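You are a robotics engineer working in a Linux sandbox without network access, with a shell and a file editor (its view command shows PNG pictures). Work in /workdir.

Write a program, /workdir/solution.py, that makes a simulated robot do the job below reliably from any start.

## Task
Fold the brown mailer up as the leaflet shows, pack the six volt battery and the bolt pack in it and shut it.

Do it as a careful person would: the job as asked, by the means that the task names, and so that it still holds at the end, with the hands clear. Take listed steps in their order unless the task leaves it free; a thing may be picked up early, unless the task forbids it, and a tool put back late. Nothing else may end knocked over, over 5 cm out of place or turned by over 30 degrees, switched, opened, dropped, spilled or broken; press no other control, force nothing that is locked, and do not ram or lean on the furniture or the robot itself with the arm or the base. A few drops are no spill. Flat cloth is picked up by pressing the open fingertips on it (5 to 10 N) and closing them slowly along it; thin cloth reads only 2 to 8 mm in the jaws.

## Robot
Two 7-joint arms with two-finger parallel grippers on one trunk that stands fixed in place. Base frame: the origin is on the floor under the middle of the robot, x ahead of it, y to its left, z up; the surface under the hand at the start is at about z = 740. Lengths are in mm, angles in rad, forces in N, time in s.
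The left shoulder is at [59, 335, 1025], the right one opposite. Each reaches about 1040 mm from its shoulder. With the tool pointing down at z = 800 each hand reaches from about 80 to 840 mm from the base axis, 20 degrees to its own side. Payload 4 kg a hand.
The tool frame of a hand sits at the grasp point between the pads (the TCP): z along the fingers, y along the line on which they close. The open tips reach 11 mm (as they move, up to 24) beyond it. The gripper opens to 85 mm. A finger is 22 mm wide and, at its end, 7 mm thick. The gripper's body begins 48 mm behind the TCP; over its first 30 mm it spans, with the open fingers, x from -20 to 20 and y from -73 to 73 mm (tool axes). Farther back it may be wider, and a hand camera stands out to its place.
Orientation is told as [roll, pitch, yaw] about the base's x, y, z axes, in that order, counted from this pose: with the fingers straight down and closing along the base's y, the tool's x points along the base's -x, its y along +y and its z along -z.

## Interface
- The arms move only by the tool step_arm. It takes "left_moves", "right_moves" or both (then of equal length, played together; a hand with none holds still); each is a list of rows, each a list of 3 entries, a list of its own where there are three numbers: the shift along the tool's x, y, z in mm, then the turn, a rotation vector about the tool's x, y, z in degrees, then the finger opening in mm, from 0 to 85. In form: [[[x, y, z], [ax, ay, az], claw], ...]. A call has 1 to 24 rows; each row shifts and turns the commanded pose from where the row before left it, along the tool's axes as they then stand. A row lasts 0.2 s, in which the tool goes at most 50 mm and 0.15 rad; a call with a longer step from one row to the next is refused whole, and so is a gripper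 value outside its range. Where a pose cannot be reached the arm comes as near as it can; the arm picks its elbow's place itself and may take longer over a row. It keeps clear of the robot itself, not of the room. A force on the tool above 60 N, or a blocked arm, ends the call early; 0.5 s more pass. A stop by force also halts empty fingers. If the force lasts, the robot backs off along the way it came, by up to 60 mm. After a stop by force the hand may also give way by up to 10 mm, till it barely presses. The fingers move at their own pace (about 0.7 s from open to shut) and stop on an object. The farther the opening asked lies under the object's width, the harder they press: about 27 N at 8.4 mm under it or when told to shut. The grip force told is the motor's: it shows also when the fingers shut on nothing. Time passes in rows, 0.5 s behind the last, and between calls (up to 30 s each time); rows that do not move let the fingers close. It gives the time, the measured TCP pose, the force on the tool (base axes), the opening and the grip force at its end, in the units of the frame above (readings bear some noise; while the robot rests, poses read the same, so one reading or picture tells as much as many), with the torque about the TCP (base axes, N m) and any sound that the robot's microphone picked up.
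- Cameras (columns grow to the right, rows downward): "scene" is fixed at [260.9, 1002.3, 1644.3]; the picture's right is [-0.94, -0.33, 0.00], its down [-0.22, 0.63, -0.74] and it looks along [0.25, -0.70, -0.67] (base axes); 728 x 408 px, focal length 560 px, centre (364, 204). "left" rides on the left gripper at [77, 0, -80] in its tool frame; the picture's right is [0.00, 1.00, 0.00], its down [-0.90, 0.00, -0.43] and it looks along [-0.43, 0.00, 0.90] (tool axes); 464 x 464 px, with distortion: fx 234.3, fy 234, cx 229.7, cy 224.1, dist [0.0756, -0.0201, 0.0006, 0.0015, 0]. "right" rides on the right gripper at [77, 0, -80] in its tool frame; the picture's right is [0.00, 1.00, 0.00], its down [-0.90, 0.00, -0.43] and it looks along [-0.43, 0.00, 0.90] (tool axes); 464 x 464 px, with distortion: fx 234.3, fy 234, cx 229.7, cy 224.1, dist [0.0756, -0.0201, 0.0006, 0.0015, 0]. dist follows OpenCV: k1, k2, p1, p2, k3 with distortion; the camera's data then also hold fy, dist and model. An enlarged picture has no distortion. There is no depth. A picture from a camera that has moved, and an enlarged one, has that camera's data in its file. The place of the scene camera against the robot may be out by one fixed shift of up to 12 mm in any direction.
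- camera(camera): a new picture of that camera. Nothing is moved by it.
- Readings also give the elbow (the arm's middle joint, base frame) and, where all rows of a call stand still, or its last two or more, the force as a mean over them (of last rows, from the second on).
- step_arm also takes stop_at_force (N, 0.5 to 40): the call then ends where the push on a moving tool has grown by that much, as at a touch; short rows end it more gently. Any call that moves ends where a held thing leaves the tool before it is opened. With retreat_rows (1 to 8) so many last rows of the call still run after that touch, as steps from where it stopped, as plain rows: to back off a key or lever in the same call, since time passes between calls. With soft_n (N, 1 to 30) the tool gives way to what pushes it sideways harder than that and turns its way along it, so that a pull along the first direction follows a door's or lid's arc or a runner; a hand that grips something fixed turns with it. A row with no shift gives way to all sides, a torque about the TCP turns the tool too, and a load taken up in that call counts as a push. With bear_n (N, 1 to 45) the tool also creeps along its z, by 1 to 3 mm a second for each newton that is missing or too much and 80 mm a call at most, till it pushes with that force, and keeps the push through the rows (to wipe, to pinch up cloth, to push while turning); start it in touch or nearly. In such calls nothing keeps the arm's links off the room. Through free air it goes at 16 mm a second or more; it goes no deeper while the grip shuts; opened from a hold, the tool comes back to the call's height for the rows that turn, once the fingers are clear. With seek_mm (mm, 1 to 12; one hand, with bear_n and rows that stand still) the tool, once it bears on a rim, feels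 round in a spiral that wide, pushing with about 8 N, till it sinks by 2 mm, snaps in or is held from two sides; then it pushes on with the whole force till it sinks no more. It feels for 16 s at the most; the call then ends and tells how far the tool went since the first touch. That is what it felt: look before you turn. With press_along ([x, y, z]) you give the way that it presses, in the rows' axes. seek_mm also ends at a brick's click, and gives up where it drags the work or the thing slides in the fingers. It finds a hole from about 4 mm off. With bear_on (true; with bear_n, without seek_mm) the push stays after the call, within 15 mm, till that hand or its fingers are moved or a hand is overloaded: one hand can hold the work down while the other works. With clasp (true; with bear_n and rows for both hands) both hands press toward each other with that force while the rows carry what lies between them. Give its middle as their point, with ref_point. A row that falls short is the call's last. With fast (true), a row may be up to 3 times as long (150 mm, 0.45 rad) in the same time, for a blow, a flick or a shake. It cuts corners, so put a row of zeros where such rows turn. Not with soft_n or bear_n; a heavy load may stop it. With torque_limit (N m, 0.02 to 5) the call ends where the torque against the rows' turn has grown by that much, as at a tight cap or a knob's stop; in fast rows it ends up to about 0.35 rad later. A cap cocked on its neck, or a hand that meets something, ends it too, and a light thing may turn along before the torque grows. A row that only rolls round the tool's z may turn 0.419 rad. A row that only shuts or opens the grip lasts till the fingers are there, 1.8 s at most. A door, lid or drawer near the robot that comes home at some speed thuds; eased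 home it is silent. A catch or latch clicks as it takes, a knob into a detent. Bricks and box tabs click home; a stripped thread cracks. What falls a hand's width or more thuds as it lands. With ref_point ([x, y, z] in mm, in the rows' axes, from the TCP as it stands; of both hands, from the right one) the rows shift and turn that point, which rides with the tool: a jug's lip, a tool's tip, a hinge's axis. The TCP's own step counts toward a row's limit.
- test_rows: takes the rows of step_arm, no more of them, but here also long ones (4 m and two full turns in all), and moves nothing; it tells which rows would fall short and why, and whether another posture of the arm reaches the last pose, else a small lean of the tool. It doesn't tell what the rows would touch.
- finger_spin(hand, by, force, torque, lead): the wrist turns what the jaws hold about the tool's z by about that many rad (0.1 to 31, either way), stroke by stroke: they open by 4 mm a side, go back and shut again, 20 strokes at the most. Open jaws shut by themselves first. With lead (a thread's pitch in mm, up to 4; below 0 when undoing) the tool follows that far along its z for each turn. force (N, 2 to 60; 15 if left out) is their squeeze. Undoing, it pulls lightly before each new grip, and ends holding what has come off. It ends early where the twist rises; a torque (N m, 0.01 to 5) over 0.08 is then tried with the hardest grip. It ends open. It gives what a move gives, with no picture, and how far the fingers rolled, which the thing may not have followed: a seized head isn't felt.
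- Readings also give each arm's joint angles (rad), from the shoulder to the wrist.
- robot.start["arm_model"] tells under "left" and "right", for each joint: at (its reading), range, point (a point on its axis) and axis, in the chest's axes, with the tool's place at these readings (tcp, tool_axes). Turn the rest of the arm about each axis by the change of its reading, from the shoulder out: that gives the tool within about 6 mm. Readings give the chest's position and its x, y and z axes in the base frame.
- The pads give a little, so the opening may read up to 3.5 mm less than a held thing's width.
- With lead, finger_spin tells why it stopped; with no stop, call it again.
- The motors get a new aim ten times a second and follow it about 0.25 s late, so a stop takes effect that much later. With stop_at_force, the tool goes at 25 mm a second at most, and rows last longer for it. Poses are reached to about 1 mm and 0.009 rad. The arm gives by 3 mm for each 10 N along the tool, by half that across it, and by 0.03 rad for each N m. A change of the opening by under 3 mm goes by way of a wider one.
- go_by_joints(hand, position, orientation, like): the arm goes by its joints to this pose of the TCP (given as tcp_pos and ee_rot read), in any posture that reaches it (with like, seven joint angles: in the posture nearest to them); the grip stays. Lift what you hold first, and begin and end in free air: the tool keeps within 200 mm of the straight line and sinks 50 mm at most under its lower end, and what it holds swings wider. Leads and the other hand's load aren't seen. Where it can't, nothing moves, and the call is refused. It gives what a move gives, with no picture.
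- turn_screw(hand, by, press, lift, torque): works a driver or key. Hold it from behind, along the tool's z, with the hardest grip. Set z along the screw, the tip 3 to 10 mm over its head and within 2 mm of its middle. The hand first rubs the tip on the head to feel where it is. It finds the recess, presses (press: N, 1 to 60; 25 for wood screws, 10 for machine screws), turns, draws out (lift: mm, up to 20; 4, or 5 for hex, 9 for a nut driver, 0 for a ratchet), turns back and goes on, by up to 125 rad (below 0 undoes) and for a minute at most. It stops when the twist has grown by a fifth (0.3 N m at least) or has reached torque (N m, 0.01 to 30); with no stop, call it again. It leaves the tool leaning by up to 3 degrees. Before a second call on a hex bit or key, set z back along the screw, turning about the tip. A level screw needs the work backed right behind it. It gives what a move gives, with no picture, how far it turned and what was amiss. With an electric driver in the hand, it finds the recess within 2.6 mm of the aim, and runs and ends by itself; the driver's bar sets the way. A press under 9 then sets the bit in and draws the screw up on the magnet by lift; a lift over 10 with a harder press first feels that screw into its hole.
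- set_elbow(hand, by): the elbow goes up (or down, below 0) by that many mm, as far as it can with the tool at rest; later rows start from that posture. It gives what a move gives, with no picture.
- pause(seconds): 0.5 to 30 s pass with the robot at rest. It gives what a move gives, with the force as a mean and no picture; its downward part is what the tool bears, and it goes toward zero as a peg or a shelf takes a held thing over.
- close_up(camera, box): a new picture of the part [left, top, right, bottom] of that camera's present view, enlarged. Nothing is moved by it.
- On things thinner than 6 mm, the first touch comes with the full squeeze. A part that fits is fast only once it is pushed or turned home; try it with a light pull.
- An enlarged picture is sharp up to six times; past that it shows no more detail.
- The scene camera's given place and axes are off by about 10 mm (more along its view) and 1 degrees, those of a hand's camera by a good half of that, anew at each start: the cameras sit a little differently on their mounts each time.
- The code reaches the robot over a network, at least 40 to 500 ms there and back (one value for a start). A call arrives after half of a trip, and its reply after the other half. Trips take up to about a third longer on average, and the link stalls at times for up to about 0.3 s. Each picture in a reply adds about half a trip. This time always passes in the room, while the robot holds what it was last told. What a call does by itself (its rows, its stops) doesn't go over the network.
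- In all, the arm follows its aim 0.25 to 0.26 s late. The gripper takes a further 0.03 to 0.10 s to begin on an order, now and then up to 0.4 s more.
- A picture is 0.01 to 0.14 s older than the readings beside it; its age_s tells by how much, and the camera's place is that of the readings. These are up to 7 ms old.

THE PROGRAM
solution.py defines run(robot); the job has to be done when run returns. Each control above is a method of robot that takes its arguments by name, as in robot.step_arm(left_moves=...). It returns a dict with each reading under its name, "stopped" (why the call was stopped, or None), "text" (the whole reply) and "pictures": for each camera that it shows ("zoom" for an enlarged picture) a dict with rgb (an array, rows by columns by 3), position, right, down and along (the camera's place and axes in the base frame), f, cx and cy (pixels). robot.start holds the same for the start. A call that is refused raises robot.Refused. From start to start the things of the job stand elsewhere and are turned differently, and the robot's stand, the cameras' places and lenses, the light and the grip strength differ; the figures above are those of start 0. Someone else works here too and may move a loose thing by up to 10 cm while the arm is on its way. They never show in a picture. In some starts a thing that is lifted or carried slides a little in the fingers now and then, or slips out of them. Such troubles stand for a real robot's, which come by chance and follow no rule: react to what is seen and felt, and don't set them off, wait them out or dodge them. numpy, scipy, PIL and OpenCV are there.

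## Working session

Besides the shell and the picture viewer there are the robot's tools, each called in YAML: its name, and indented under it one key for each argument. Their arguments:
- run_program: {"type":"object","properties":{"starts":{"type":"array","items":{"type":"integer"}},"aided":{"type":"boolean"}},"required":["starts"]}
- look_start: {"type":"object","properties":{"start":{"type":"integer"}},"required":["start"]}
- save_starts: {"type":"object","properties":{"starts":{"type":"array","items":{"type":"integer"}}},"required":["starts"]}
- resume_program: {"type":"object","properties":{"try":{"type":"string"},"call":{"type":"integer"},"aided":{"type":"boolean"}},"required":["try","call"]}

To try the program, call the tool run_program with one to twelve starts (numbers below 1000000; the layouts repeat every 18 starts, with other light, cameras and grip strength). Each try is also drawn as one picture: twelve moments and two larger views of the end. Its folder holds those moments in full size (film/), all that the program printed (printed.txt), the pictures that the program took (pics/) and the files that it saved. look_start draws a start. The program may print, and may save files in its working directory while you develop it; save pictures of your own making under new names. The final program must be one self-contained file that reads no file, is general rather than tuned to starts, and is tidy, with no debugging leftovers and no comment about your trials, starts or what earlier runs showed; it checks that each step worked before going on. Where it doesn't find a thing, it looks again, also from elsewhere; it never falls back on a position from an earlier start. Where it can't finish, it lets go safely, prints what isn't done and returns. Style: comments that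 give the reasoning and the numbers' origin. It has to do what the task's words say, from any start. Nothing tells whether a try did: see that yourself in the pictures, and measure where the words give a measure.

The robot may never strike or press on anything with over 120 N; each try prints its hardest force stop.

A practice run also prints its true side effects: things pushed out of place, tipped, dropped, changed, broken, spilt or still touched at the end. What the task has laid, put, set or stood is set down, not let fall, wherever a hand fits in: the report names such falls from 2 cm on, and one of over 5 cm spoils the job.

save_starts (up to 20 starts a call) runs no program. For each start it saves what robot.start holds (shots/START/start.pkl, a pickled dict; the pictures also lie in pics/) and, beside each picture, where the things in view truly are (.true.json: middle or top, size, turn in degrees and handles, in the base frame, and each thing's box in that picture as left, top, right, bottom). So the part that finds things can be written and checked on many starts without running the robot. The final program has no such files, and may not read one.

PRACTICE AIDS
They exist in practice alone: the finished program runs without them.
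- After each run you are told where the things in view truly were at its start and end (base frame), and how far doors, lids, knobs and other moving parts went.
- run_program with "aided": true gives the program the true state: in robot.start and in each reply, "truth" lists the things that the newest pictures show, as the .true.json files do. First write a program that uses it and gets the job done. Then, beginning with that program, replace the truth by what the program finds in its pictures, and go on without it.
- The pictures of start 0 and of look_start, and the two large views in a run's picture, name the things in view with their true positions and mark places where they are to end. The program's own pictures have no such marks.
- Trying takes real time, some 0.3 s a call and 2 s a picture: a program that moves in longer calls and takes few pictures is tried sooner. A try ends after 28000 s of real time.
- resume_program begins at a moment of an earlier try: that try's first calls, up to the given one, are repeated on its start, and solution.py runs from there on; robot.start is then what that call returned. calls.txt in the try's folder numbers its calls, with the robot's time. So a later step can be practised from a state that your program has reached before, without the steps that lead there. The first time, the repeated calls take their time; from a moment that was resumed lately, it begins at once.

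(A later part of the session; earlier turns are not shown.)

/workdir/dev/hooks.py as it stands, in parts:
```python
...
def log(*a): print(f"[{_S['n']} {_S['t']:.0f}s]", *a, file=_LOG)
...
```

run_program:
  starts: [1,4,6,8,9,10,11,12]
  aided: true

```text
start 1: the program ran to its end; ended at 684 s after 477 calls; force stops 0; side effects: none; picture: runs/041_start1/film.png
truly, at the start (base frame, mm): brown mailer middle [454.0, -105.0, 741.0], turned -161.0 degrees; six volt battery middle [381.0, 178.0, 752.0], turned 3.0 degrees; brown mailer inside top [455.0, -108.0, 743.0], turned -161.0 degrees; bolt pack middle [555.0, -489.0, 749.0], turned 43.0 degrees; brown mailer tuck flap middle [539.0, -347.0, 741.0], turned to -0.0 degrees (shut 90.0, open 0.0); brown mailer lid middle [512.0, -269.0, 741.0], turned to -0.0 degrees (shut 90.0, open 0.0); brown mailer right lid wing middle [410.0, -304.0, 741.0], turned to 0.0 degrees (shut 90.0, open 0.0); brown mailer left lid wing middle [613.0, -234.0, 741.0], turned to 0.0 degrees (shut 90.0, open 0.0); brown mailer left front ear middle [533.0, 15.0, 741.0], turned to -0.0 degrees (shut 90.0, open 0.0); brown mailer back wall middle [483.0, -188.0, 741.0], turned to -0.0 degrees (shut 90.0, open 0.0); brown mailer right back ear middle [375.0, -224.0, 741.0], turned to 0.0 degrees (shut 90.0, open 0.0); brown mailer left outer wall middle [574.0, -63.0, 741.0], turned to -0.0 degrees (shut 90.0, open 0.0); brown mailer left wall top middle [610.0, -50.0, 741.0], turned to 0.0 degrees (shut 90.0, open 0.0); brown mailer left inner wall middle [644.0, -38.0, 741.0], turned to 0.0 degrees (shut 90.0, open 0.0); brown mailer front wall middle [425.0, -22.0, 741.0], turned to 0.0 degrees (shut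 90.0, open 0.0); brown mailer left back ear middle [590.0, -149.0, 741.0], turned to 0.0 degrees (shut 90.0, open 0.0)
truly, at the end (base frame, mm): brown mailer middle [470.0, -7.0, 741.0], turned -83.0 degrees; six volt battery middle [379.0, 426.0, 752.0], turned 20.0 degrees; brown mailer inside top [474.0, -6.0, 743.0], turned -83.0 degrees; bolt pack middle [555.0, -489.0, 749.0], turned 43.0 degrees; brown mailer left lid wing middle [528.0, 108.0, 860.0], turned to 1.2 degrees (shut 90.0, open 0.0); brown mailer left wall top middle [454.0, 127.0, 798.0], turned to 47.3 degrees (shut 90.0, open 0.0); brown mailer right lid wing middle [554.0, -105.0, 860.0], turned to 0.0 degrees (shut 90.0, open 0.0); brown mailer left inner wall middle [458.0, 94.0, 808.0], turned to 69.3 degrees (shut 90.0, open 0.0); brown mailer right inner wall middle [494.0, -207.0, 743.0], turned to 0.1 degrees (shut 90.0, open 0.0); brown mailer left outer wall middle [457.0, 107.0, 768.0], turned to 51.5 degrees (shut 90.0, open 0.0); brown mailer right front ear middle [448.0, -102.0, 776.0], turned to 85.0 degrees (shut 90.0, open 0.0); brown mailer right wall top middle [490.0, -171.0, 742.0], turned to 0.3 degrees (shut 90.0, open 0.0); brown mailer left front ear middle [426.0, 79.0, 776.0], turned to 89.4 degrees (shut 90.0, open 0.0); brown mailer left back ear middle [494.0, 85.0, 777.0], turned to 92.8 degrees (shut 90.0, open 0.0); brown mailer tuck flap middle [553.0, 3.0, 943.0], turned to 0.2 degrees (shut 90.0, open 0.0); brown mailer right outer wall middle [486.0, -133.0, 742.0], turned to 0.4 degrees (shut 90.0, open 0.0)
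truly, parts that move: brown mailer tuck flap turns from 90 (shut) to 0 (open) degrees: -0 at the start, -0 to 0.3 on the way, 0.2 at the end; brown mailer lid turns from 90 (shut) to 0 (open) degrees: -0 at the start, -0 to 8.8 on the way, 0 at the end; brown mailer right lid wing turns from 90 (shut) to 0 (open) degrees: 0 at the start, 0 to 0 on the way, 0 at the end; brown mailer left lid wing turns from 90 (shut) to 0 (open) degrees: 0 at the start, 0 to 2.1 on the way, 1.2 at the end; brown mailer left front ear turns from 90 (shut) to 0 (open) degrees: -0 at the start, -24.9 to 158.1 on the way, 89.4 at the end; brown mailer back wall turns from 90 (shut) to 0 (open) degrees: -0 at the start, -0.3 to 148.3 on the way, 81.6 at the end; brown mailer right back ear turns from 90 (shut) to 0 (open) degrees: 0 at the start, -27.9 to 155.6 on the way, 92 at the end; brown mailer left outer wall turns from 90 (shut) to 0 (open) degrees: -0 at the start, -2.9 to 90.4 on the way, 51.5 at the end
locking the left side: the tabs did not click home
locking the left side: the tabs did not click home
locking the left side: the tabs did not click home
locking the left side: the tabs did not click home
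locking the left side: the tabs did not click home
Not done: locking the left side, locking the right side, packing the battery, packing the bolt pack, folding the left wing, folding the right wing, shutting the lid.

start 4: the program ran to its end; ended at 838 s after 483 calls; force stops 0; side effects: none; picture: runs/041_start4/film.png
truly, at the start (base frame, mm): brown mailer middle [511.0, -87.0, 741.0], turned 104.0 degrees; six volt battery middle [596.0, 203.0, 752.0], turned 3.0 degrees; brown mailer inside top [508.0, -88.0, 743.0], turned 104.0 degrees; bolt pack middle [591.0, -408.0, 749.0], turned 173.0 degrees; brown mailer left inner wall middle [560.0, -282.0, 741.0], turned to 0.0 degrees (shut 90.0, open 0.0); brown mailer left wall top middle [551.0, -247.0, 741.0], turned to 0.0 degrees (shut 90.0, open 0.0); brown mailer left outer wall middle [542.0, -210.0, 741.0], turned to -0.0 degrees (shut 90.0, open 0.0); brown mailer right inner wall middle [463.0, 109.0, 741.0], turned to 0.0 degrees (shut 90.0, open 0.0); brown mailer right wall top middle [472.0, 74.0, 741.0], turned to 0.0 degrees (shut 90.0, open 0.0); brown mailer left back ear middle [455.0, -218.0, 741.0], turned to 0.0 degrees (shut 90.0, open 0.0); brown mailer right outer wall middle [481.0, 37.0, 741.0], turned to -0.0 degrees (shut 90.0, open 0.0); brown mailer right back ear middle [400.0, 3.0, 741.0], turned to 0.0 degrees (shut 90.0, open 0.0); brown mailer left front ear middle [623.0, -176.0, 741.0], turned to -0.0 degrees (shut 90.0, open 0.0); brown mailer right front ear middle [568.0, 45.0, 741.0], turned to -0.0 degrees (shut 90.0, open 0.0); brown mailer left lid wing middle [368.0, -232.0, 741.0], turned to 0.0 degrees (shut 90.0, open 0.0); brown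 mailer right lid wing middle [317.0, -24.0, 741.0], turned to 0.0 degrees (shut 90.0, open 0.0)
truly, at the end (base frame, mm): brown mailer middle [486.0, 7.0, 741.0], turned -87.0 degrees; brown mailer right wall top middle [491.0, -83.0, 809.0], turned to 93.0 degrees (shut 90.0, open 0.0); brown mailer left wall top middle [481.0, 97.0, 809.0], turned to 92.0 degrees (shut 90.0, open 0.0); brown mailer right outer wall middle [491.0, -87.0, 776.0], turned to 89.6 degrees (shut 90.0, open 0.0); brown mailer left outer wall middle [481.0, 100.0, 776.0], turned to 89.6 degrees (shut 90.0, open 0.0); brown mailer right front ear middle [460.0, -85.0, 775.0], turned to 89.9 degrees (shut 90.0, open 0.0); brown mailer right inner wall middle [491.0, -80.0, 776.0], turned to 86.3 degrees (shut 90.0, open 0.0); brown mailer left inner wall middle [481.0, 93.0, 776.0], turned to 87.4 degrees (shut 90.0, open 0.0); brown mailer left front ear middle [450.0, 95.0, 775.0], turned to 89.5 degrees (shut 90.0, open 0.0); brown mailer left lid wing middle [483.0, 87.0, 782.0], turned to 93.1 degrees (shut 90.0, open 0.0); brown mailer lid middle [486.0, 7.0, 807.0], turned to 91.3 degrees (shut 90.0, open 0.0); brown mailer tuck flap middle [435.0, 4.0, 775.0], turned to 88.3 degrees (shut 90.0, open 0.0); brown mailer front wall middle [431.0, 3.0, 775.0], turned to 87.8 degrees (shut 90.0, open 0.0); brown mailer back wall middle [539.0, 10.0, 776.0], turned to 91.1 degrees (shut 90.0, open 0.0); leaflet middle [813.0, -38.0, 873.0], turned -88.0 degrees; sticky notes middle [850.0, 340.0, 745.0], turned -99.0 degrees
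truly, parts that move: brown mailer left inner wall turns from 90 (shut) to 0 (open) degrees: 0 at the start, 0 to 103.8 on the way, 87.4 at the end; brown mailer left wall top turns from 90 (shut) to 0 (open) degrees: 0 at the start, -0.9 to 98.9 on the way, 92 at the end; brown mailer left outer wall turns from 90 (shut) to 0 (open) degrees: -0 at the start, -2.2 to 90.4 on the way, 89.6 at the end; brown mailer right inner wall turns from 90 (shut) to 0 (open) degrees: 0 at the start, 0 to 100.8 on the way, 86.3 at the end; brown mailer right wall top turns from 90 (shut) to 0 (open) degrees: 0 at the start, 0 to 99 on the way, 93 at the end; brown mailer left back ear turns from 90 (shut) to 0 (open) degrees: 0 at the start, -42.6 to 157.1 on the way, 89.5 at the end; brown mailer right outer wall turns from 90 (shut) to 0 (open) degrees: -0 at the start, -0 to 90.4 on the way, 89.6 at the end; brown mailer right back ear turns from 90 (shut) to 0 (open) degrees: 0 at the start, -42.6 to 154.6 on the way, 89.5 at the end
The mailer is folded, packed and shut.

start 6: the program ran to its end; ended at 728 s after 505 calls; force stops 0; side effects: none; picture: runs/041_start6/film.png
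truly, at the start (base frame, mm): brown mailer middle [406.0, 18.0, 741.0], turned -91.0 degrees; six volt battery middle [580.0, 339.0, 752.0], turned -140.0 degrees; brown mailer inside top [410.0, 18.0, 743.0], turned -91.0 degrees; bolt pack middle [452.0, -278.0, 749.0], turned -20.0 degrees; brown mailer right back ear middle [490.0, -97.0, 741.0], turned to 0.0 degrees (shut 90.0, open 0.0); brown mailer right inner wall middle [402.0, -183.0, 741.0], turned to 0.0 degrees (shut 90.0, open 0.0); brown mailer right wall top middle [403.0, -146.0, 741.0], turned to 0.0 degrees (shut 90.0, open 0.0); brown mailer right lid wing middle [578.0, -92.0, 741.0], turned to 0.0 degrees (shut 90.0, open 0.0); brown mailer right outer wall middle [403.0, -109.0, 741.0], turned to -0.0 degrees (shut 90.0, open 0.0); brown mailer left lid wing middle [582.0, 122.0, 741.0], turned to 0.0 degrees (shut 90.0, open 0.0); brown mailer left inner wall middle [410.0, 220.0, 741.0], turned to 0.0 degrees (shut 90.0, open 0.0); brown mailer left back ear middle [495.0, 131.0, 741.0], turned to 0.0 degrees (shut 90.0, open 0.0); brown mailer left wall top middle [409.0, 183.0, 741.0], turned to 0.0 degrees (shut 90.0, open 0.0); brown mailer left outer wall middle [408.0, 146.0, 741.0], turned to -0.0 degrees (shut 90.0, open 0.0); brown mailer right front ear middle [317.0, -94.0, 741.0], turned to -0.0 degrees (shut 90.0, open 0.0); brown mailer back wall middle [494.0, 17.0, 741.0], turned to -0.0 degrees (shut 90.0, open 0.0)
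truly, at the end (base frame, mm): brown mailer middle [492.0, -7.0, 741.0], turned -88.0 degrees; brown mailer left wall top middle [489.0, 84.0, 810.0], turned to 89.1 degrees (shut 90.0, open 0.0); brown mailer right wall top middle [496.0, -97.0, 809.0], turned to 92.2 degrees (shut 90.0, open 0.0); brown mailer left outer wall middle [488.0, 87.0, 776.0], turned to 89.6 degrees (shut 90.0, open 0.0); brown mailer right outer wall middle [496.0, -100.0, 776.0], turned to 89.6 degrees (shut 90.0, open 0.0); brown mailer left inner wall middle [489.0, 80.0, 776.0], turned to 90.3 degrees (shut 90.0, open 0.0); brown mailer right inner wall middle [496.0, -93.0, 776.0], turned to 87.1 degrees (shut 90.0, open 0.0); brown mailer left lid wing middle [491.0, 72.0, 782.0], turned to 96.8 degrees (shut 90.0, open 0.0); brown mailer lid middle [492.0, -7.0, 807.0], turned to 91.3 degrees (shut 90.0, open 0.0); brown mailer back wall middle [545.0, -4.0, 776.0], turned to 91.1 degrees (shut 90.0, open 0.0); brown mailer tuck flap middle [441.0, -9.0, 775.0], turned to 88.3 degrees (shut 90.0, open 0.0); brown mailer front wall middle [438.0, -9.0, 775.0], turned to 89.2 degrees (shut 90.0, open 0.0); leaflet middle [797.0, -52.0, 873.0], turned -104.0 degrees; masking tape middle [860.0, -440.0, 752.0], turned -78.0 degrees; sticky notes middle [850.0, 490.0, 745.0], turned -99.0 degrees
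truly, parts that move: brown mailer right back ear turns from 90 (shut) to 0 (open) degrees: 0 at the start, -43.5 to 157.1 on the way, 89.5 at the end; brown mailer right inner wall turns from 90 (shut) to 0 (open) degrees: 0 at the start, 0 to 110.3 on the way, 87.1 at the end; brown mailer right wall top turns from 90 (shut) to 0 (open) degrees: 0 at the start, 0 to 98.6 on the way, 92.2 at the end; brown mailer right lid wing turns from 90 (shut) to 0 (open) degrees: 0 at the start, 0 to 163.8 on the way, 94.8 at the end; brown mailer right outer wall turns from 90 (shut) to 0 (open) degrees: -0 at the start, -0 to 90.4 on the way, 89.6 at the end; brown mailer left lid wing turns from 90 (shut) to 0 (open) degrees: 0 at the start, 0 to 167.7 on the way, 96.8 at the end; brown mailer left inner wall turns from 90 (shut) to 0 (open) degrees: 0 at the start, 0 to 110.1 on the way, 90.3 at the end; brown mailer left back ear turns from 90 (shut) to 0 (open) degrees: 0 at the start, -43.5 to 158.9 on the way, 89.5 at the end
folding the front wall: a pose was out of reach
folding the back wall: a pose was out of reach
The mailer is folded, packed and shut.

start 8: the program ran to its end; ended at 158 s after 111 calls; force stops 0; side effects: none; picture: runs/041_start8/film.png
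truly, at the start (base frame, mm): brown mailer middle [535.0, -88.0, 741.0], turned 94.0 degrees; six volt battery middle [382.0, 199.0, 752.0], turned 78.0 degrees; brown mailer inside top [531.0, -88.0, 743.0], turned 94.0 degrees; bolt pack middle [440.0, -371.0, 749.0], turned 16.0 degrees; brown mailer right inner wall middle [520.0, 113.0, 741.0], turned to 0.0 degrees (shut 90.0, open 0.0); brown mailer right wall top middle [523.0, 76.0, 741.0], turned to 0.0 degrees (shut 90.0, open 0.0); brown mailer right outer wall middle [526.0, 39.0, 741.0], turned to -0.0 degrees (shut 90.0, open 0.0); brown mailer right front ear middle [613.0, 32.0, 741.0], turned to -0.0 degrees (shut 90.0, open 0.0); brown mailer right back ear middle [441.0, 19.0, 741.0], turned to 0.0 degrees (shut 90.0, open 0.0); brown mailer right lid wing middle [354.0, 6.0, 741.0], turned to 0.0 degrees (shut 90.0, open 0.0); brown mailer front wall middle [623.0, -81.0, 741.0], turned to 0.0 degrees (shut 90.0, open 0.0); leaflet middle [779.0, -35.0, 873.0], turned -79.0 degrees; brown mailer back wall middle [447.0, -95.0, 741.0], turned to -0.0 degrees (shut 90.0, open 0.0); brown mailer left back ear middle [457.0, -208.0, 741.0], turned to 0.0 degrees (shut 90.0, open 0.0); brown mailer left inner wall middle [550.0, -289.0, 741.0], turned to 0.0 degrees (shut 90.0, open 0.0); brown mailer left wall top middle [548.0, -252.0, 741.0], turned to 0.0 degrees (shut 90.0, open 0.0)
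truly, at the end (base frame, mm): brown mailer middle [379.0, 14.0, 742.0], turned 166.0 degrees; six volt battery middle [385.0, 427.0, 752.0], turned 20.0 degrees; brown mailer inside top [378.0, 10.0, 743.0], turned 166.0 degrees; bolt pack middle [438.0, -425.0, 749.0], turned 160.0 degrees; brown mailer tuck flap middle [318.0, -235.0, 742.0], turned to 0.3 degrees (shut 90.0, open 0.0); brown mailer lid middle [337.0, -155.0, 742.0], turned to 0.0 degrees (shut 90.0, open 0.0); brown mailer left lid wing middle [442.0, -180.0, 742.0], turned to -0.0 degrees (shut 90.0, open 0.0); brown mailer right front ear middle [288.0, 125.0, 742.0], turned to 0.1 degrees (shut 90.0, open 0.0); brown mailer right lid wing middle [233.0, -130.0, 742.0], turned to 0.1 degrees (shut 90.0, open 0.0); brown mailer back wall middle [358.0, -71.0, 742.0], turned to -0.0 degrees (shut 90.0, open 0.0); brown mailer front wall middle [399.0, 100.0, 742.0], turned to 0.0 degrees (shut 90.0, open 0.0); brown mailer left back ear middle [469.0, -97.0, 742.0], turned to 0.1 degrees (shut 90.0, open 0.0); brown mailer right back ear middle [248.0, -43.0, 742.0], turned to 0.1 degrees (shut 90.0, open 0.0); brown mailer right outer wall middle [255.0, 45.0, 742.0], turned to 0.0 degrees (shut 90.0, open 0.0); brown mailer right wall top middle [218.0, 53.0, 742.0], turned to 0.0 degrees (shut 90.0, open 0.0); brown mailer right inner wall middle [183.0, 62.0, 742.0], turned to 0.0 degrees (shut 90.0, open 0.0)
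truly, parts that move: brown mailer right inner wall turns from 90 (shut) to 0 (open) degrees: 0 at the start, 0 to 0 on the way, 0 at the end; brown mailer right wall top turns from 90 (shut) to 0 (open) degrees: 0 at the start, 0 to 0.1 on the way, 0 at the end; brown mailer right outer wall turns from 90 (shut) to 0 (open) degrees: -0 at the start, -0 to -0 on the way, 0 at the end; brown mailer right front ear turns from 90 (shut) to 0 (open) degrees: -0 at the start, -0 to 0.1 on the way, 0.1 at the end; brown mailer right back ear turns from 90 (shut) to 0 (open) degrees: 0 at the start, 0 to 0.1 on the way, 0.1 at the end; brown mailer right lid wing turns from 90 (shut) to 0 (open) degrees: 0 at the start, 0 to 0.1 on the way, 0.1 at the end; brown mailer front wall turns from 90 (shut) to 0 (open) degrees: 0 at the start, 0 to 0 on the way, 0 at the end; brown mailer back wall turns from 90 (shut) to 0 (open) degrees: -0 at the start, -0 to -0 on the way, -0 at the end
folding the front wall: a pose was out of reach
folding the front wall: a pose was out of reach
folding the front wall: a pose was out of reach
folding the front wall: a pose was out of reach
folding the front wall: a pose was out of reach
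Not done: folding the front wall, folding the back wall, folding the right ears, folding the left ears, locking the left side, locking the right side, packing the battery, packing the bolt pack, folding the left wing, folding the right wing, shutting the lid.

start 9: the program ran to its end; ended at 862 s after 525 calls; force stops 0; side effects: none; picture: runs/041_start9/film.png
truly, at the start (base frame, mm): brown mailer middle [463.0, -55.0, 741.0], turned -84.0 degrees; six volt battery middle [521.0, 342.0, 752.0], turned 170.0 degrees; brown mailer inside top [467.0, -54.0, 743.0], turned -84.0 degrees; bolt pack middle [652.0, -258.0, 749.0], turned 25.0 degrees; brown mailer left inner wall middle [443.0, 146.0, 741.0], turned to 0.0 degrees (shut 90.0, open 0.0); brown mailer left wall top middle [447.0, 109.0, 741.0], turned to 0.0 degrees (shut 90.0, open 0.0); brown mailer left back ear middle [538.0, 67.0, 741.0], turned to 0.0 degrees (shut 90.0, open 0.0); brown mailer left outer wall middle [450.0, 72.0, 741.0], turned to -0.0 degrees (shut 90.0, open 0.0); brown mailer left lid wing middle [626.0, 69.0, 741.0], turned to 0.0 degrees (shut 90.0, open 0.0); brown mailer right wall top middle [478.0, -219.0, 741.0], turned to 0.0 degrees (shut 90.0, open 0.0); brown mailer right inner wall middle [482.0, -255.0, 741.0], turned to 0.0 degrees (shut 90.0, open 0.0); brown mailer right outer wall middle [475.0, -182.0, 741.0], turned to -0.0 degrees (shut 90.0, open 0.0); brown mailer left front ear middle [365.0, 50.0, 741.0], turned to -0.0 degrees (shut 90.0, open 0.0); brown mailer right back ear middle [560.0, -160.0, 741.0], turned to 0.0 degrees (shut 90.0, open 0.0); brown mailer back wall middle [550.0, -46.0, 741.0], turned to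 -0.0 degrees (shut 90.0, open 0.0); brown mailer right front ear middle [387.0, -176.0, 741.0], turned to -0.0 degrees (shut 90.0, open 0.0)
truly, at the end (base frame, mm): brown mailer middle [490.0, 4.0, 741.0], turned -86.0 degrees; brown mailer right wall top middle [496.0, -86.0, 809.0], turned to 91.6 degrees (shut 90.0, open 0.0); brown mailer left wall top middle [483.0, 94.0, 809.0], turned to 90.8 degrees (shut 90.0, open 0.0); brown mailer right outer wall middle [496.0, -89.0, 776.0], turned to 89.6 degrees (shut 90.0, open 0.0); brown mailer left outer wall middle [483.0, 97.0, 776.0], turned to 89.6 degrees (shut 90.0, open 0.0); brown mailer right front ear middle [466.0, -88.0, 774.0], turned to 89.9 degrees (shut 90.0, open 0.0); brown mailer right inner wall middle [496.0, -82.0, 776.0], turned to 87.8 degrees (shut 90.0, open 0.0); brown mailer left inner wall middle [484.0, 90.0, 776.0], turned to 88.6 degrees (shut 90.0, open 0.0); brown mailer right lid wing middle [497.0, -76.0, 782.0], turned to 93.0 degrees (shut 90.0, open 0.0); brown mailer left lid wing middle [486.0, 84.0, 782.0], turned to 94.9 degrees (shut 90.0, open 0.0); brown mailer lid middle [490.0, 4.0, 807.0], turned to 91.3 degrees (shut 90.0, open 0.0); brown mailer tuck flap middle [438.0, 0.0, 775.0], turned to 88.3 degrees (shut 90.0, open 0.0); brown mailer front wall middle [435.0, 0.0, 775.0], turned to 89.1 degrees (shut 90.0, open 0.0); brown mailer back wall middle [543.0, 8.0, 776.0], turned to 91.1 degrees (shut 90.0, open 0.0); leaflet middle [866.0, -29.0, 873.0], turned -99.0 degrees
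truly, parts that move: brown mailer left inner wall turns from 90 (shut) to 0 (open) degrees: 0 at the start, 0 to 110.4 on the way, 88.6 at the end; brown mailer left wall top turns from 90 (shut) to 0 (open) degrees: 0 at the start, -0.9 to 98.8 on the way, 90.8 at the end; brown mailer left back ear turns from 90 (shut) to 0 (open) degrees: 0 at the start, -41.5 to 157.4 on the way, 89.5 at the end; brown mailer left outer wall turns from 90 (shut) to 0 (open) degrees: -0 at the start, -1.9 to 90.4 on the way, 89.6 at the end; brown mailer left lid wing turns from 90 (shut) to 0 (open) degrees: 0 at the start, 0 to 163.7 on the way, 94.9 at the end; brown mailer right wall top turns from 90 (shut) to 0 (open) degrees: 0 at the start, 0 to 99 on the way, 91.6 at the end; brown mailer right inner wall turns from 90 (shut) to 0 (open) degrees: 0 at the start, 0 to 110.6 on the way, 87.8 at the end; brown mailer right outer wall turns from 90 (shut) to 0 (open) degrees: -0 at the start, -0 to 90.4 on the way, 89.6 at the end
finding the things: the flat mailer was not found
folding the front wall: a pose was out of reach
The mailer is folded, packed and shut.

start 10: the program ran to its end; ended at 728 s after 508 calls; force stops 0; side effects: none; picture: runs/041_start10/film.png
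truly, at the start (base frame, mm): brown mailer middle [431.0, 26.0, 741.0], turned -78.0 degrees; six volt battery middle [589.0, 290.0, 752.0], turned -129.0 degrees; brown mailer inside top [435.0, 26.0, 743.0], turned -78.0 degrees; bolt pack middle [550.0, -287.0, 749.0], turned 13.0 degrees; brown mailer left back ear middle [492.0, 155.0, 741.0], turned to 0.0 degrees (shut 90.0, open 0.0); brown mailer right inner wall middle [472.0, -172.0, 741.0], turned to 0.0 degrees (shut 90.0, open 0.0); brown mailer left lid wing middle [580.0, 166.0, 741.0], turned to 0.0 degrees (shut 90.0, open 0.0); brown mailer left wall top middle [397.0, 187.0, 741.0], turned to 0.0 degrees (shut 90.0, open 0.0); brown mailer left inner wall middle [390.0, 223.0, 741.0], turned to 0.0 degrees (shut 90.0, open 0.0); brown mailer right wall top middle [465.0, -136.0, 741.0], turned to 0.0 degrees (shut 90.0, open 0.0); brown mailer left outer wall middle [405.0, 150.0, 741.0], turned to -0.0 degrees (shut 90.0, open 0.0); brown mailer right outer wall middle [457.0, -99.0, 741.0], turned to -0.0 degrees (shut 90.0, open 0.0); brown mailer right back ear middle [539.0, -68.0, 741.0], turned to 0.0 degrees (shut 90.0, open 0.0); brown mailer back wall middle [517.0, 44.0, 741.0], turned to -0.0 degrees (shut 90.0, open 0.0); brown mailer right front ear middle [369.0, -104.0, 741.0], turned to -0.0 degrees (shut 90.0, open 0.0); brown mailer lid middle [602.0, 61.0, 741.0], turned to -0.0 degrees (shut 90.0, open 0.0)
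truly, at the end (base frame, mm): brown mailer middle [481.0, -9.0, 741.0], turned -86.0 degrees; six volt battery middle [590.0, 425.0, 752.0], turned -160.0 degrees; brown mailer inside top [485.0, -9.0, 743.0], turned -86.0 degrees; bolt pack middle [551.0, -424.0, 749.0], turned 160.0 degrees; brown mailer left lid wing middle [543.0, 102.0, 861.0], turned to 1.2 degrees (shut 90.0, open 0.0); brown mailer left wall top middle [472.0, 126.0, 798.0], turned to 48.3 degrees (shut 90.0, open 0.0); brown mailer right lid wing middle [557.0, -111.0, 861.0], turned to 0.1 degrees (shut 90.0, open 0.0); brown mailer left inner wall middle [474.0, 92.0, 808.0], turned to 68.5 degrees (shut 90.0, open 0.0); brown mailer right inner wall middle [494.0, -210.0, 743.0], turned to 0.2 degrees (shut 90.0, open 0.0); brown mailer left outer wall middle [473.0, 105.0, 768.0], turned to 51.6 degrees (shut 90.0, open 0.0); brown mailer right wall top middle [491.0, -173.0, 742.0], turned to 0.5 degrees (shut 90.0, open 0.0); brown mailer right front ear middle [453.0, -103.0, 776.0], turned to 85.1 degrees (shut 90.0, open 0.0); brown mailer left front ear middle [441.0, 79.0, 776.0], turned to 89.4 degrees (shut 90.0, open 0.0); brown mailer left back ear middle [509.0, 82.0, 777.0], turned to 93.4 degrees (shut 90.0, open 0.0); brown mailer tuck flap middle [560.0, -4.0, 943.0], turned to 0.2 degrees (shut 90.0, open 0.0); brown mailer right outer wall middle [489.0, -136.0, 742.0], turned to 0.5 degrees (shut 90.0, open 0.0)
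truly, parts that move: brown mailer left back ear turns from 90 (shut) to 0 (open) degrees: 0 at the start, -42.7 to 158.9 on the way, 93.4 at the end; brown mailer right inner wall turns from 90 (shut) to 0 (open) degrees: 0 at the start, 0 to 0.2 on the way, 0.2 at the end; brown mailer left lid wing turns from 90 (shut) to 0 (open) degrees: 0 at the start, 0 to 1.6 on the way, 1.2 at the end; brown mailer left wall top turns from 90 (shut) to 0 (open) degrees: 0 at the start, -1 to 98.8 on the way, 48.3 at the end; brown mailer left inner wall turns from 90 (shut) to 0 (open) degrees: 0 at the start, 0 to 118.5 on the way, 68.5 at the end; brown mailer right wall top turns from 90 (shut) to 0 (open) degrees: 0 at the start, 0 to 0.6 on the way, 0.5 at the end; brown mailer left outer wall turns from 90 (shut) to 0 (open) degrees: -0 at the start, -2.6 to 90.5 on the way, 51.6 at the end; brown mailer right outer wall turns from 90 (shut) to 0 (open) degrees: -0 at the start, -0 to 10.1 on the way, 0.5 at the end
folding the front wall: a pose was out of reach
locking the left side: the tabs did not click home
locking the left side: the tabs did not click home
locking the left side: the tabs did not click home
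locking the left side: the tabs did not click home
locking the left side: the tabs did not click home
Not done: locking the left side, locking the right side, packing the battery, packing the bolt pack, folding the left wing, folding the right wing, shutting the lid.

start 11: the program ran to its end; ended at 751 s after 503 calls; force stops 0; side effects: none; picture: runs/041_start11/film.png
truly, at the start (base frame, mm): brown mailer middle [444.0, -45.0, 741.0], turned -127.0 degrees; six volt battery middle [568.0, 390.0, 752.0], turned -52.0 degrees; brown mailer inside top [447.0, -48.0, 743.0], turned -127.0 degrees; bolt pack middle [381.0, -338.0, 749.0], turned -175.0 degrees; brown mailer left inner wall middle [564.0, 116.0, 741.0], turned to 0.0 degrees (shut 90.0, open 0.0); brown mailer left wall top middle [542.0, 87.0, 741.0], turned to 0.0 degrees (shut 90.0, open 0.0); brown mailer left front ear middle [442.0, 98.0, 741.0], turned to -0.0 degrees (shut 90.0, open 0.0); brown mailer left outer wall middle [520.0, 57.0, 741.0], turned to -0.0 degrees (shut 90.0, open 0.0); brown mailer right lid wing middle [520.0, -235.0, 741.0], turned to 0.0 degrees (shut 90.0, open 0.0); brown mailer right back ear middle [445.0, -188.0, 741.0], turned to 0.0 degrees (shut 90.0, open 0.0); brown mailer lid middle [584.0, -149.0, 741.0], turned to -0.0 degrees (shut 90.0, open 0.0); brown mailer back wall middle [514.0, -98.0, 741.0], turned to -0.0 degrees (shut 90.0, open 0.0); brown mailer left back ear middle [581.0, -6.0, 741.0], turned to 0.0 degrees (shut 90.0, open 0.0); brown mailer right outer wall middle [368.0, -148.0, 741.0], turned to -0.0 degrees (shut 90.0, open 0.0); brown mailer tuck flap middle [650.0, -199.0, 741.0], turned to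 -0.0 degrees (shut 90.0, open 0.0); brown mailer right wall top middle [345.0, -178.0, 741.0], turned to 0.0 degrees (shut 90.0, open 0.0)
truly, at the end (base frame, mm): brown mailer middle [471.0, -6.0, 741.0], turned -87.0 degrees; six volt battery middle [569.0, 425.0, 752.0], turned -160.0 degrees; brown mailer inside top [475.0, -5.0, 743.0], turned -87.0 degrees; bolt pack middle [378.0, -425.0, 749.0], turned -20.0 degrees; brown mailer left lid wing middle [533.0, 105.0, 861.0], turned to 1.2 degrees (shut 90.0, open 0.0); brown mailer left wall top middle [463.0, 129.0, 798.0], turned to 51.0 degrees (shut 90.0, open 0.0); brown mailer right lid wing middle [545.0, -109.0, 861.0], turned to 0.0 degrees (shut 90.0, open 0.0); brown mailer left inner wall middle [465.0, 96.0, 808.0], turned to 66.0 degrees (shut 90.0, open 0.0); brown mailer right inner wall middle [482.0, -207.0, 742.0], turned to 0.1 degrees (shut 90.0, open 0.0); brown mailer left outer wall middle [464.0, 109.0, 768.0], turned to 51.4 degrees (shut 90.0, open 0.0); brown mailer right wall top middle [480.0, -170.0, 742.0], turned to 0.2 degrees (shut 90.0, open 0.0); brown mailer right front ear middle [442.0, -100.0, 776.0], turned to 84.8 degrees (shut 90.0, open 0.0); brown mailer left front ear middle [432.0, 82.0, 776.0], turned to 89.4 degrees (shut 90.0, open 0.0); brown mailer left back ear middle [500.0, 85.0, 777.0], turned to 93.4 degrees (shut 90.0, open 0.0); brown mailer tuck flap middle [549.0, -1.0, 943.0], turned to 0.1 degrees (shut 90.0, open 0.0); brown mailer right outer wall middle [478.0, -133.0, 742.0], turned to 0.4 degrees (shut 90.0, open 0.0)
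truly, parts that move: brown mailer left inner wall turns from 90 (shut) to 0 (open) degrees: 0 at the start, 0 to 118.6 on the way, 66 at the end; brown mailer left wall top turns from 90 (shut) to 0 (open) degrees: 0 at the start, -0.8 to 98.2 on the way, 51 at the end; brown mailer left front ear turns from 90 (shut) to 0 (open) degrees: -0 at the start, -25.3 to 159.1 on the way, 89.4 at the end; brown mailer left outer wall turns from 90 (shut) to 0 (open) degrees: -0 at the start, -2.8 to 90.4 on the way, 51.4 at the end; brown mailer right lid wing turns from 90 (shut) to 0 (open) degrees: 0 at the start, 0 to 0 on the way, 0 at the end; brown mailer right back ear turns from 90 (shut) to 0 (open) degrees: 0 at the start, -43.5 to 159.5 on the way, 93.3 at the end; brown mailer lid turns from 90 (shut) to 0 (open) degrees: -0 at the start, -0 to 9.1 on the way, 0.3 at the end; brown mailer back wall turns from 90 (shut) to 0 (open) degrees: -0 at the start, -0.3 to 151.9 on the way, 82.9 at the end
locking the left side: the tabs did not click home
locking the left side: the tabs did not click home
locking the left side: the tabs did not click home
locking the left side: the tabs did not click home
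locking the left side: the tabs did not click home
Not done: locking the left side, locking the right side, packing the battery, packing the bolt pack, folding the left wing, folding the right wing, shutting the lid.

start 12: the program ran to its end; ended at 681 s after 494 calls; force stops 0; side effects: none; picture: runs/041_start12/film.png
truly, at the start (base frame, mm): brown mailer middle [428.0, 70.0, 741.0], turned -70.0 degrees; six volt battery middle [514.0, 437.0, 752.0], turned -26.0 degrees; brown mailer inside top [431.0, 71.0, 743.0], turned -70.0 degrees; bolt pack middle [583.0, -198.0, 749.0], turned 75.0 degrees; brown mailer right front ear middle [386.0, -67.0, 741.0], turned to -0.0 degrees (shut 90.0, open 0.0); brown mailer front wall middle [345.0, 40.0, 741.0], turned to 0.0 degrees (shut 90.0, open 0.0); brown mailer right outer wall middle [472.0, -50.0, 741.0], turned to -0.0 degrees (shut 90.0, open 0.0); brown mailer right wall top middle [485.0, -85.0, 741.0], turned to 0.0 degrees (shut 90.0, open 0.0); brown mailer right inner wall middle [497.0, -119.0, 741.0], turned to 0.0 degrees (shut 90.0, open 0.0); brown mailer left lid wing middle [554.0, 230.0, 741.0], turned to 0.0 degrees (shut 90.0, open 0.0); brown mailer left back ear middle [470.0, 206.0, 741.0], turned to 0.0 degrees (shut 90.0, open 0.0); brown mailer left inner wall middle [358.0, 259.0, 741.0], turned to 0.0 degrees (shut 90.0, open 0.0); brown mailer right back ear middle [548.0, -7.0, 741.0], turned to 0.0 degrees (shut 90.0, open 0.0); brown mailer left wall top middle [371.0, 225.0, 741.0], turned to 0.0 degrees (shut 90.0, open 0.0); brown mailer back wall middle [510.0, 100.0, 741.0], turned to -0.0 degrees (shut 90.0, open 0.0); brown mailer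 left front ear middle [307.0, 147.0, 741.0], turned to -0.0 degrees (shut 90.0, open 0.0)
truly, at the end (base frame, mm): brown mailer middle [476.0, 1.0, 741.0], turned -88.0 degrees; six volt battery middle [514.0, 437.0, 752.0], turned -26.0 degrees; brown mailer inside top [480.0, 1.0, 743.0], turned -88.0 degrees; bolt pack middle [584.0, -425.0, 749.0], turned 160.0 degrees; brown mailer left lid wing middle [540.0, 110.0, 861.0], turned to 1.2 degrees (shut 90.0, open 0.0); brown mailer right lid wing middle [546.0, -104.0, 861.0], turned to 0.1 degrees (shut 90.0, open 0.0); brown mailer left wall top middle [472.0, 136.0, 798.0], turned to 49.1 degrees (shut 90.0, open 0.0); brown mailer left inner wall middle [473.0, 102.0, 808.0], turned to 68.3 degrees (shut 90.0, open 0.0); brown mailer right inner wall middle [482.0, -201.0, 743.0], turned to 0.1 degrees (shut 90.0, open 0.0); brown mailer left outer wall middle [473.0, 115.0, 768.0], turned to 51.7 degrees (shut 90.0, open 0.0); brown mailer right wall top middle [481.0, -164.0, 742.0], turned to 0.2 degrees (shut 90.0, open 0.0); brown mailer right front ear middle [445.0, -90.0, 776.0], turned to 88.9 degrees (shut 90.0, open 0.0); brown mailer left front ear middle [440.0, 90.0, 776.0], turned to 89.4 degrees (shut 90.0, open 0.0); brown mailer left back ear middle [507.0, 90.0, 777.0], turned to 93.2 degrees (shut 90.0, open 0.0); brown mailer right back ear middle [513.0, -87.0, 777.0], turned to 92.6 degrees (shut 90.0, open 0.0); brown mailer right outer wall middle [480.0, -127.0, 742.0], turned to 0.5 degrees (shut 90.0, open 0.0)
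truly, parts that move: brown mailer right front ear turns from 90 (shut) to 0 (open) degrees: -0 at the start, -25.5 to 158.3 on the way, 88.9 at the end; brown mailer front wall turns from 90 (shut) to 0 (open) degrees: 0 at the start, 0 to 145.8 on the way, 84.2 at the end; brown mailer right outer wall turns from 90 (shut) to 0 (open) degrees: -0 at the start, -0 to 10.8 on the way, 0.5 at the end; brown mailer right wall top turns from 90 (shut) to 0 (open) degrees: 0 at the start, 0 to 0.3 on the way, 0.2 at the end; brown mailer right inner wall turns from 90 (shut) to 0 (open) degrees: 0 at the start, 0 to 0.1 on the way, 0.1 at the end; brown mailer left lid wing turns from 90 (shut) to 0 (open) degrees: 0 at the start, 0 to 1.5 on the way, 1.2 at the end; brown mailer left back ear turns from 90 (shut) to 0 (open) degrees: 0 at the start, -42.4 to 158.2 on the way, 93.2 at the end; brown mailer left inner wall turns from 90 (shut) to 0 (open) degrees: 0 at the start, 0 to 116.4 on the way, 68.3 at the end
locking the left side: the tabs did not click home
locking the left side: the tabs did not click home
locking the left side: the tabs did not click home
locking the left side: the tabs did not click home
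locking the left side: the tabs did not click home
Not done: locking the left side, locking the right side, packing the battery, packing the bolt pack, folding the left wing, folding the right wing, shutting the lid.
```

```bash
cd /workdir; cat > dev/lk.sh <<'E'
#!/bin/bash
sed -n '/=== 7/,/=== 9/p' /workdir/runs/$1/log.txt | grep -E "lock_side|FAILED|TEXT|===|bear .*\|T|grip .*\|T" | sed -E 's/ +/ /g; s/lock_side/ls/; s/\[[0-9]+ [0-9]+s\]//; s/ (l|r)(w|fe|be)=[0-9/-]+ (l|r)(w|fe|be)=[0-9/-]+ (l|r)(w|fe|be)=[0-9/-]+.*//' | cut -c1-140
E
chmod +x dev/lk.sh; dev/lk.sh 041_start1 | head -36; echo; dev/lk.sh 041_start4 | head -36
```

```text
 === 7 locking the left side
 . ls l F[-0.1 -0.3 -0.1] g70.7 tip[-161.1 0.4 63.5] |T lt=42.5 li=1.5 lo=48.7 [471. 0. -90.] t0
 look ls mf0.000 c0.5 [471.4 -0.9 -89.6] err[ 0.4 -0.9 0.4] tilt0 F=91/90 B=85/84 lfe=92/94 lbe=94/93 lo=50/49 lt=41/42 rfe=91/95 rbe=93/92 
 . ls l F[-0.8 0.9 0.3] g70.7 tip[-77.2 0.3 65.7] |T lt=53.9 li=2.6 lo=89.3 [471. -0.2 -90. ] t0
 . bear r F[-2.6 -0.8 26.6] g3.0 tip[ 54.1 -54.7 32.4] |T lt=55.0 li=2.7 lo=88.4 [471. -0.2 -90. ] t0
 . ls l F[-0.6 0.8 3.4] g33.4 tip[-78.3 0.8 31.5] |T lt=91.7 li=54.5 lo=90.4 [471. -0.2 -90. ] t0
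 STOP ls in row 1 (left hand): the held thing left the tool; the commanded pose is now the 
 . ls l F[-1.1 1.3 -1.5] g25.8 tip[-82.4 -3.5 21.7] |T lt=92.4 li=68.2 lo=89.6 [471.2 -0.2 -90.1] t0
 . ls l F[0. 1.9 3.4] g26.5 tip[-82.4 -3. 20.9] |T lt=93.0 li=67.8 lo=89.5 [472. -0.2 -90. ] t0
 . ls l F[ 0.9 1.1 -2. ] g24.0 tip[-83.7 -3.3 20.4] |T lt=92.8 li=70.7 lo=89.2 [471.2 -0.2 -89.9] t1
 . ls l F[ 1.9 0.9 -6.5] g19.9 tip[-86.2 -5.4 24.2] |T lt=82.1 li=85.7 lo=89.1 [471. 0.4 -89.4] t2
 . ls l F[ 1.6 0.5 -7.5] g16.0 tip[-87.9 -5.6 26.5] |T lt=74.2 li=97.8 lo=89.4 [471. 0.4 -89.4] t2
 . ls l F[ 1.6 -2.1 2.4] g16.0 tip[-94.8 -5.3 26.6] |T lt=70.9 li=109.2 lo=90.3 [471. 0.6 -89.4] t1
 . ls l F[ 0.7 2.5 -4.4] g9.5 tip[-91.5 -5.6 26.8] |T lt=61.2 li=118.5 lo=90.3 [471. 0.6 -89.4] t1
 . ls l F[-1.9 5.2 17.7] g9.5 tip[-91.6 -4.9 25.7] |T lt=61.5 li=118.2 lo=90.3 [471. 0.6 -89.4] t0
 . grip l F[-0.1 -0.9 -0.1] g40.6 tip[-91.1 -4.5 27.5] |T lt=66.1 li=92.9 lo=88.5 [471. 0.6 -89.4] t0
 . ls l F[ 0.3 -0.1 0.4] g40.0 tip[-89.9 0.3 89.7] |T lt=49.1 li=65.4 lo=51.5 [471.2 0.6 -89.5] t0
 . ls l F[0.6 0.6 0. ] g0.2 tip[-88.9 -0. 76.4] |T lt=49.1 li=65.4 lo=51.5 [471.2 0.6 -89.5] t0
 . bear l F[-3.9 -2.2 19.2] g0.2 tip[-83.8 -0.6 70.9] |T lt=49.4 li=68.3 lo=55.4 [471.2 0.6 -89.5] t0
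 FAILED locking the left side Failed('the tabs did not click home') 
 . ls l F[ 0.3 -0.7 -0.8] g69.9 tip[-161.6 -0.7 64.9] |T lt=49.4 li=66.9 lo=51.0 [469. -3.2 -87.6] t0
 look ls mf0.000 c0.4 [469.5 -3.7 -87.2] err[ 0.5 -0.5 0.4] tilt0 F=91/90 B=83/82 lfe=92/89 lbe=94/93 lo=52/51 lt=48/49 li=67/67 rfe=91/91 r
 . ls l F[-0.7 1.8 0.3] g69.9 tip[-76.1 -0.4 64.8] |T lt=48.7 li=63.7 lo=87.9 [469.2 -4. -87.8] t0
 . bear r F[-6.6 -5.2 30. ] g3.3 tip[ 56.1 -54.6 32.3] |T lt=48.7 li=63.7 lo=87.4 [469. -3.4 -87.6] t0
 . ls l F[0.7 1.9 1. ] g34.4 tip[-78.8 -0.5 29.5] |T lt=66.1 li=82.1 lo=88.3 [469. -3.4 -87.6] t0
 . ls l F[ 0.9 -0.5 1.1] g29.1 tip[-81.1 -4.2 17.1] |T lt=69.6 li=92.2 lo=89.5 [469. -3.4 -87.6] t0
 . ls l F[-0.4 1. -0.9] g22.1 tip[-84.6 -5.8 20.5] |T lt=69.8 li=96.4 lo=89.3 [469. -3. -87.7] t1
 . ls l F[0.7 1. 1.6] g18.5 tip[-86.4 -4.2 25.9] |T lt=69.3 li=98.9 lo=89.4 [469.8 -3. -87.8] t0
 . ls l F[ 1. 2.2 -1. ] g14.4 tip[-88.4 -4.9 26.8] |T lt=71.5 li=102.3 lo=89.7 [469.6 -3. -87.8] t1
 . ls l F[ 1.4 -0.5 4.5] g16.1 tip[-94.5 -5.2 25.8] |T lt=71.5 li=108.6 lo=90.4 [469.2 -2.8 -87.2] t0
 . ls l F[ 1.3 1.4 -0.3] g8.9 tip[-91.1 -5.1 26.1] |T lt=61.3 li=118.3 lo=90.3 [469.2 -2.6 -87.2] t0
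 . ls l F[-4.2 5.9 22.4] g8.9 tip[-91.1 -5. 26. ] |T lt=61.7 li=118.0 lo=90.3 [469.2 -2.6 -87.2] t0
 . grip l F[ 0.2 -1.1 -0.2] g40.5 tip[-89.5 -6.1 17. ] |T lt=67.8 li=94.1 lo=88.9 [469.2 -2.6 -87.2] t0
 . ls l F[0.3 0.1 0.2] g40.0 tip[-90.3 -0.5 99.3] |T lt=47.6 li=65.5 lo=51.6 [469.4 -2.4 -87.2] t0
 . ls l F[-0.5 0.2 -0.4] g0.0 tip[-88.3 -0. 75.5] |T lt=48.9 li=65.6 lo=51.5 [469.6 -2.4 -87.2] t0
 . bear l F[-3.2 -2. 20.1] g0.0 tip[-84.5 -0.1 71.9] |T lt=47.5 li=69.3 lo=54.4 [469.8 -2.2 -87.2] t0

 === 7 locking the left side
 . ls l F[1. 0.9 0.4] g70.2 tip[-160.4 1.1 62.8] |T lt=41.4 li=1.5 lo=48.8 [469. 2.6 -90. ] t0
 look ls mf0.000 c0.5 [468.1 3.4 -89.7] err[-0.9 0.8 0.3] tilt0 F=91/90 B=87/86 lfe=92/96 lbe=93/92 lo=52/49 lt=43/41 rfe=91/94 rbe=93/92
 . ls l F[-0.6 0.5 0.2] g70.2 tip[-80. -1.7 62.3] |T lt=54.5 li=2.9 lo=89.3 [469. 2.4 -90. ] t0
 . bear r F[-3. -2. 27.2] g3.0 tip[ 53.8 -53.3 33.6] |T lt=54.6 li=2.9 lo=89.0 [469. 2.4 -90. ] t0
 . ls l F[ 1.1 -1.9 1.5] g32.4 tip[-77.7 1.1 29.5] |T lt=98.6 li=47.2 lo=90.4 [469.2 2.4 -89.9] t0
 . ls l F[ 1.8 -3.4 1.3] g25.9 tip[-81. -3.8 20.5] |T lt=98.4 li=62.2 lo=89.9 [469.2 2.6 -89.5] t0
 . ls l F[ 0.8 -2.5 0.6] g22.5 tip[-84. -4.7 21.4] |T lt=88.6 li=76.6 lo=89.1 [469. 3.2 -89.4] t0
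 . ls l F[-0.9 -2.5 0. ] g17.6 tip[-85.8 -4.4 23.5] |T lt=77.7 li=92.3 lo=89.2 [469.8 3. -89.9] t1
 . ls l F[ 0. 0.4 -5.6] g13.4 tip[-87.8 -3.2 26.1] |T lt=70.9 li=103.8 lo=89.6 [470. 3. -90.] t2
 STOP ls in row 13 (left hand): the held thing left the tool; the commanded pose is now the
 TEXT ls heard: click, click
 . ls l F[ 0.3 -2.2 -3.2] g15.2 tip[-93.3 -4.6 24.5] |T lt=80.3 li=100.0 lo=89.7 [469.8 3.6 -89.5] t0
 . ls l F[ 1.1 -4.8 -0.1] g16.3 tip[-94.1 -5.2 25.1] |T lt=80.3 li=100.0 lo=90.3 [469.6 3.6 -89.5] t0
 . ls l F[ 0.4 -4. -7.1] g9.6 tip[-90.7 -5.6 24.9] |T lt=79.8 li=100.6 lo=89.7 [469.2 4. -89.3] t1
 . ls l F[-4.7 0.9 15.5] g9.4 tip[-90.4 -5. 23.3] |T lt=79.8 li=100.6 lo=90.2 [470. 4. -89.4] t0
 . grip l F[0.1 0. 0.5] g39.9 tip[-90.5 -4.2 25.3] |T lt=79.9 li=99.4 lo=89.7 [470. 3.8 -89.4] t0
 . ls l F[1.3 0.4 0.2] g39.9 tip[-91.8 -0.6 89.5] |T lt=79.9 li=99.4 lo=89.7 [470. 3.8 -89.4] t0
 . ls l F[-0.8 0.1 1.2] g0.1 tip[-87.9 -0.2 76.1] |T lt=79.9 li=99.4 lo=89.7 [470. 3.8 -89.4] t0
 . bear l F[-5.7 2.4 21.8] g0.1 tip[-86.7 -0.1 69.8] |T lt=93.9 li=86.4 lo=90.4 [470. 3.8 -89.4] t0
 === 8 locking the right side
 . ls r F[ 0.6 -0.6 1.3] g70.2 tip[160.1 -2.3 66.1] |T rt=42.5 ri=1.5 ro=49.3 [467.2 2.9 -88.1] t0
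 look ls mf0.001 c0.4 [465.6 4.1 -87.9] err[-1.6 1.1 0.2] tilt0 F=92/90 B=85/86 lfe=92/90 lbe=93/90 lo=91/90 lt=90/93 li=90/87 rfe=91/90 rbe
 . ls r F[ 1. -1.2 0.7] g70.2 tip[81. -1.2 66. ] |T rt=55.1 ri=2.7 ro=87.3 [467.2 3. -88.1] t0
 . bear l F[-4.4 4.3 28.1] g9.5 tip[-88.7 -7.8 38.5] |T rt=55.1 ri=2.7 ro=87.2 [467.2 3. -88.1] t0
 STOP ls in row 12 (right hand): the held thing left the tool; the commanded pose is now th
 . ls r F[ 1.2 -0.8 0.6] g34.5 tip[78.6 2. 31.3] |T rt=98.7 ri=45.0 ro=90.3 [468. 3. -88.2] t0
 . ls r F[ 2.4 -1.5 2. ] g34.5 tip[78.8 -0.2 29.4] |T rt=99.0 ri=46.6 ro=90.3 [467.2 2.8 -88.3] t0
 . ls r F[-0.6 -2.6 3. ] g27.4 tip[82.4 -7. 18.4] |T rt=98.7 ri=61.4 ro=90.3 [467.2 2.8 -88.3] t0
 . ls r F[-1.2 -2. 1.1] g24.0 tip[84.2 -6.7 20.9] |T rt=92.6 ri=71.0 ro=89.2 [468. 2.6 -88.2] t1
 . ls r F[-0.1 -1.8 -3.5] g19.8 tip[86.3 -6.1 24.7] |T rt=81.3 ri=87.1 ro=89.1 [468. 2.4 -88.2] t1
 . ls r F[ 1.5 -0.9 -5.1] g15.7 tip[88.5 -6. 27.2] |T rt=73.5 ri=99.1 ro=89.4 [468. 2. -88.2] t2
 TEXT ls heard: click, click
 . ls r F[ 0.2 -3. 1.1] g16.0 tip[95.6 -4.5 24.4] |T rt=79.8 ri=100.5 ro=90.4 [469. 2. -87.9] t1
 . ls r F[ 1.8 -2.9 -1.6] g9.6 tip[92.6 -6.1 25.1] |T rt=79.5 ri=100.8 ro=89.7 [468.2 1.4 -88.3] t1
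 . ls r F[-2. -8.3 18.5] g9.6 tip[92.6 -6.1 22.3] |T rt=79.6 ri=100.8 ro=90.3 [468.2 1.4 -88.3] t0
```

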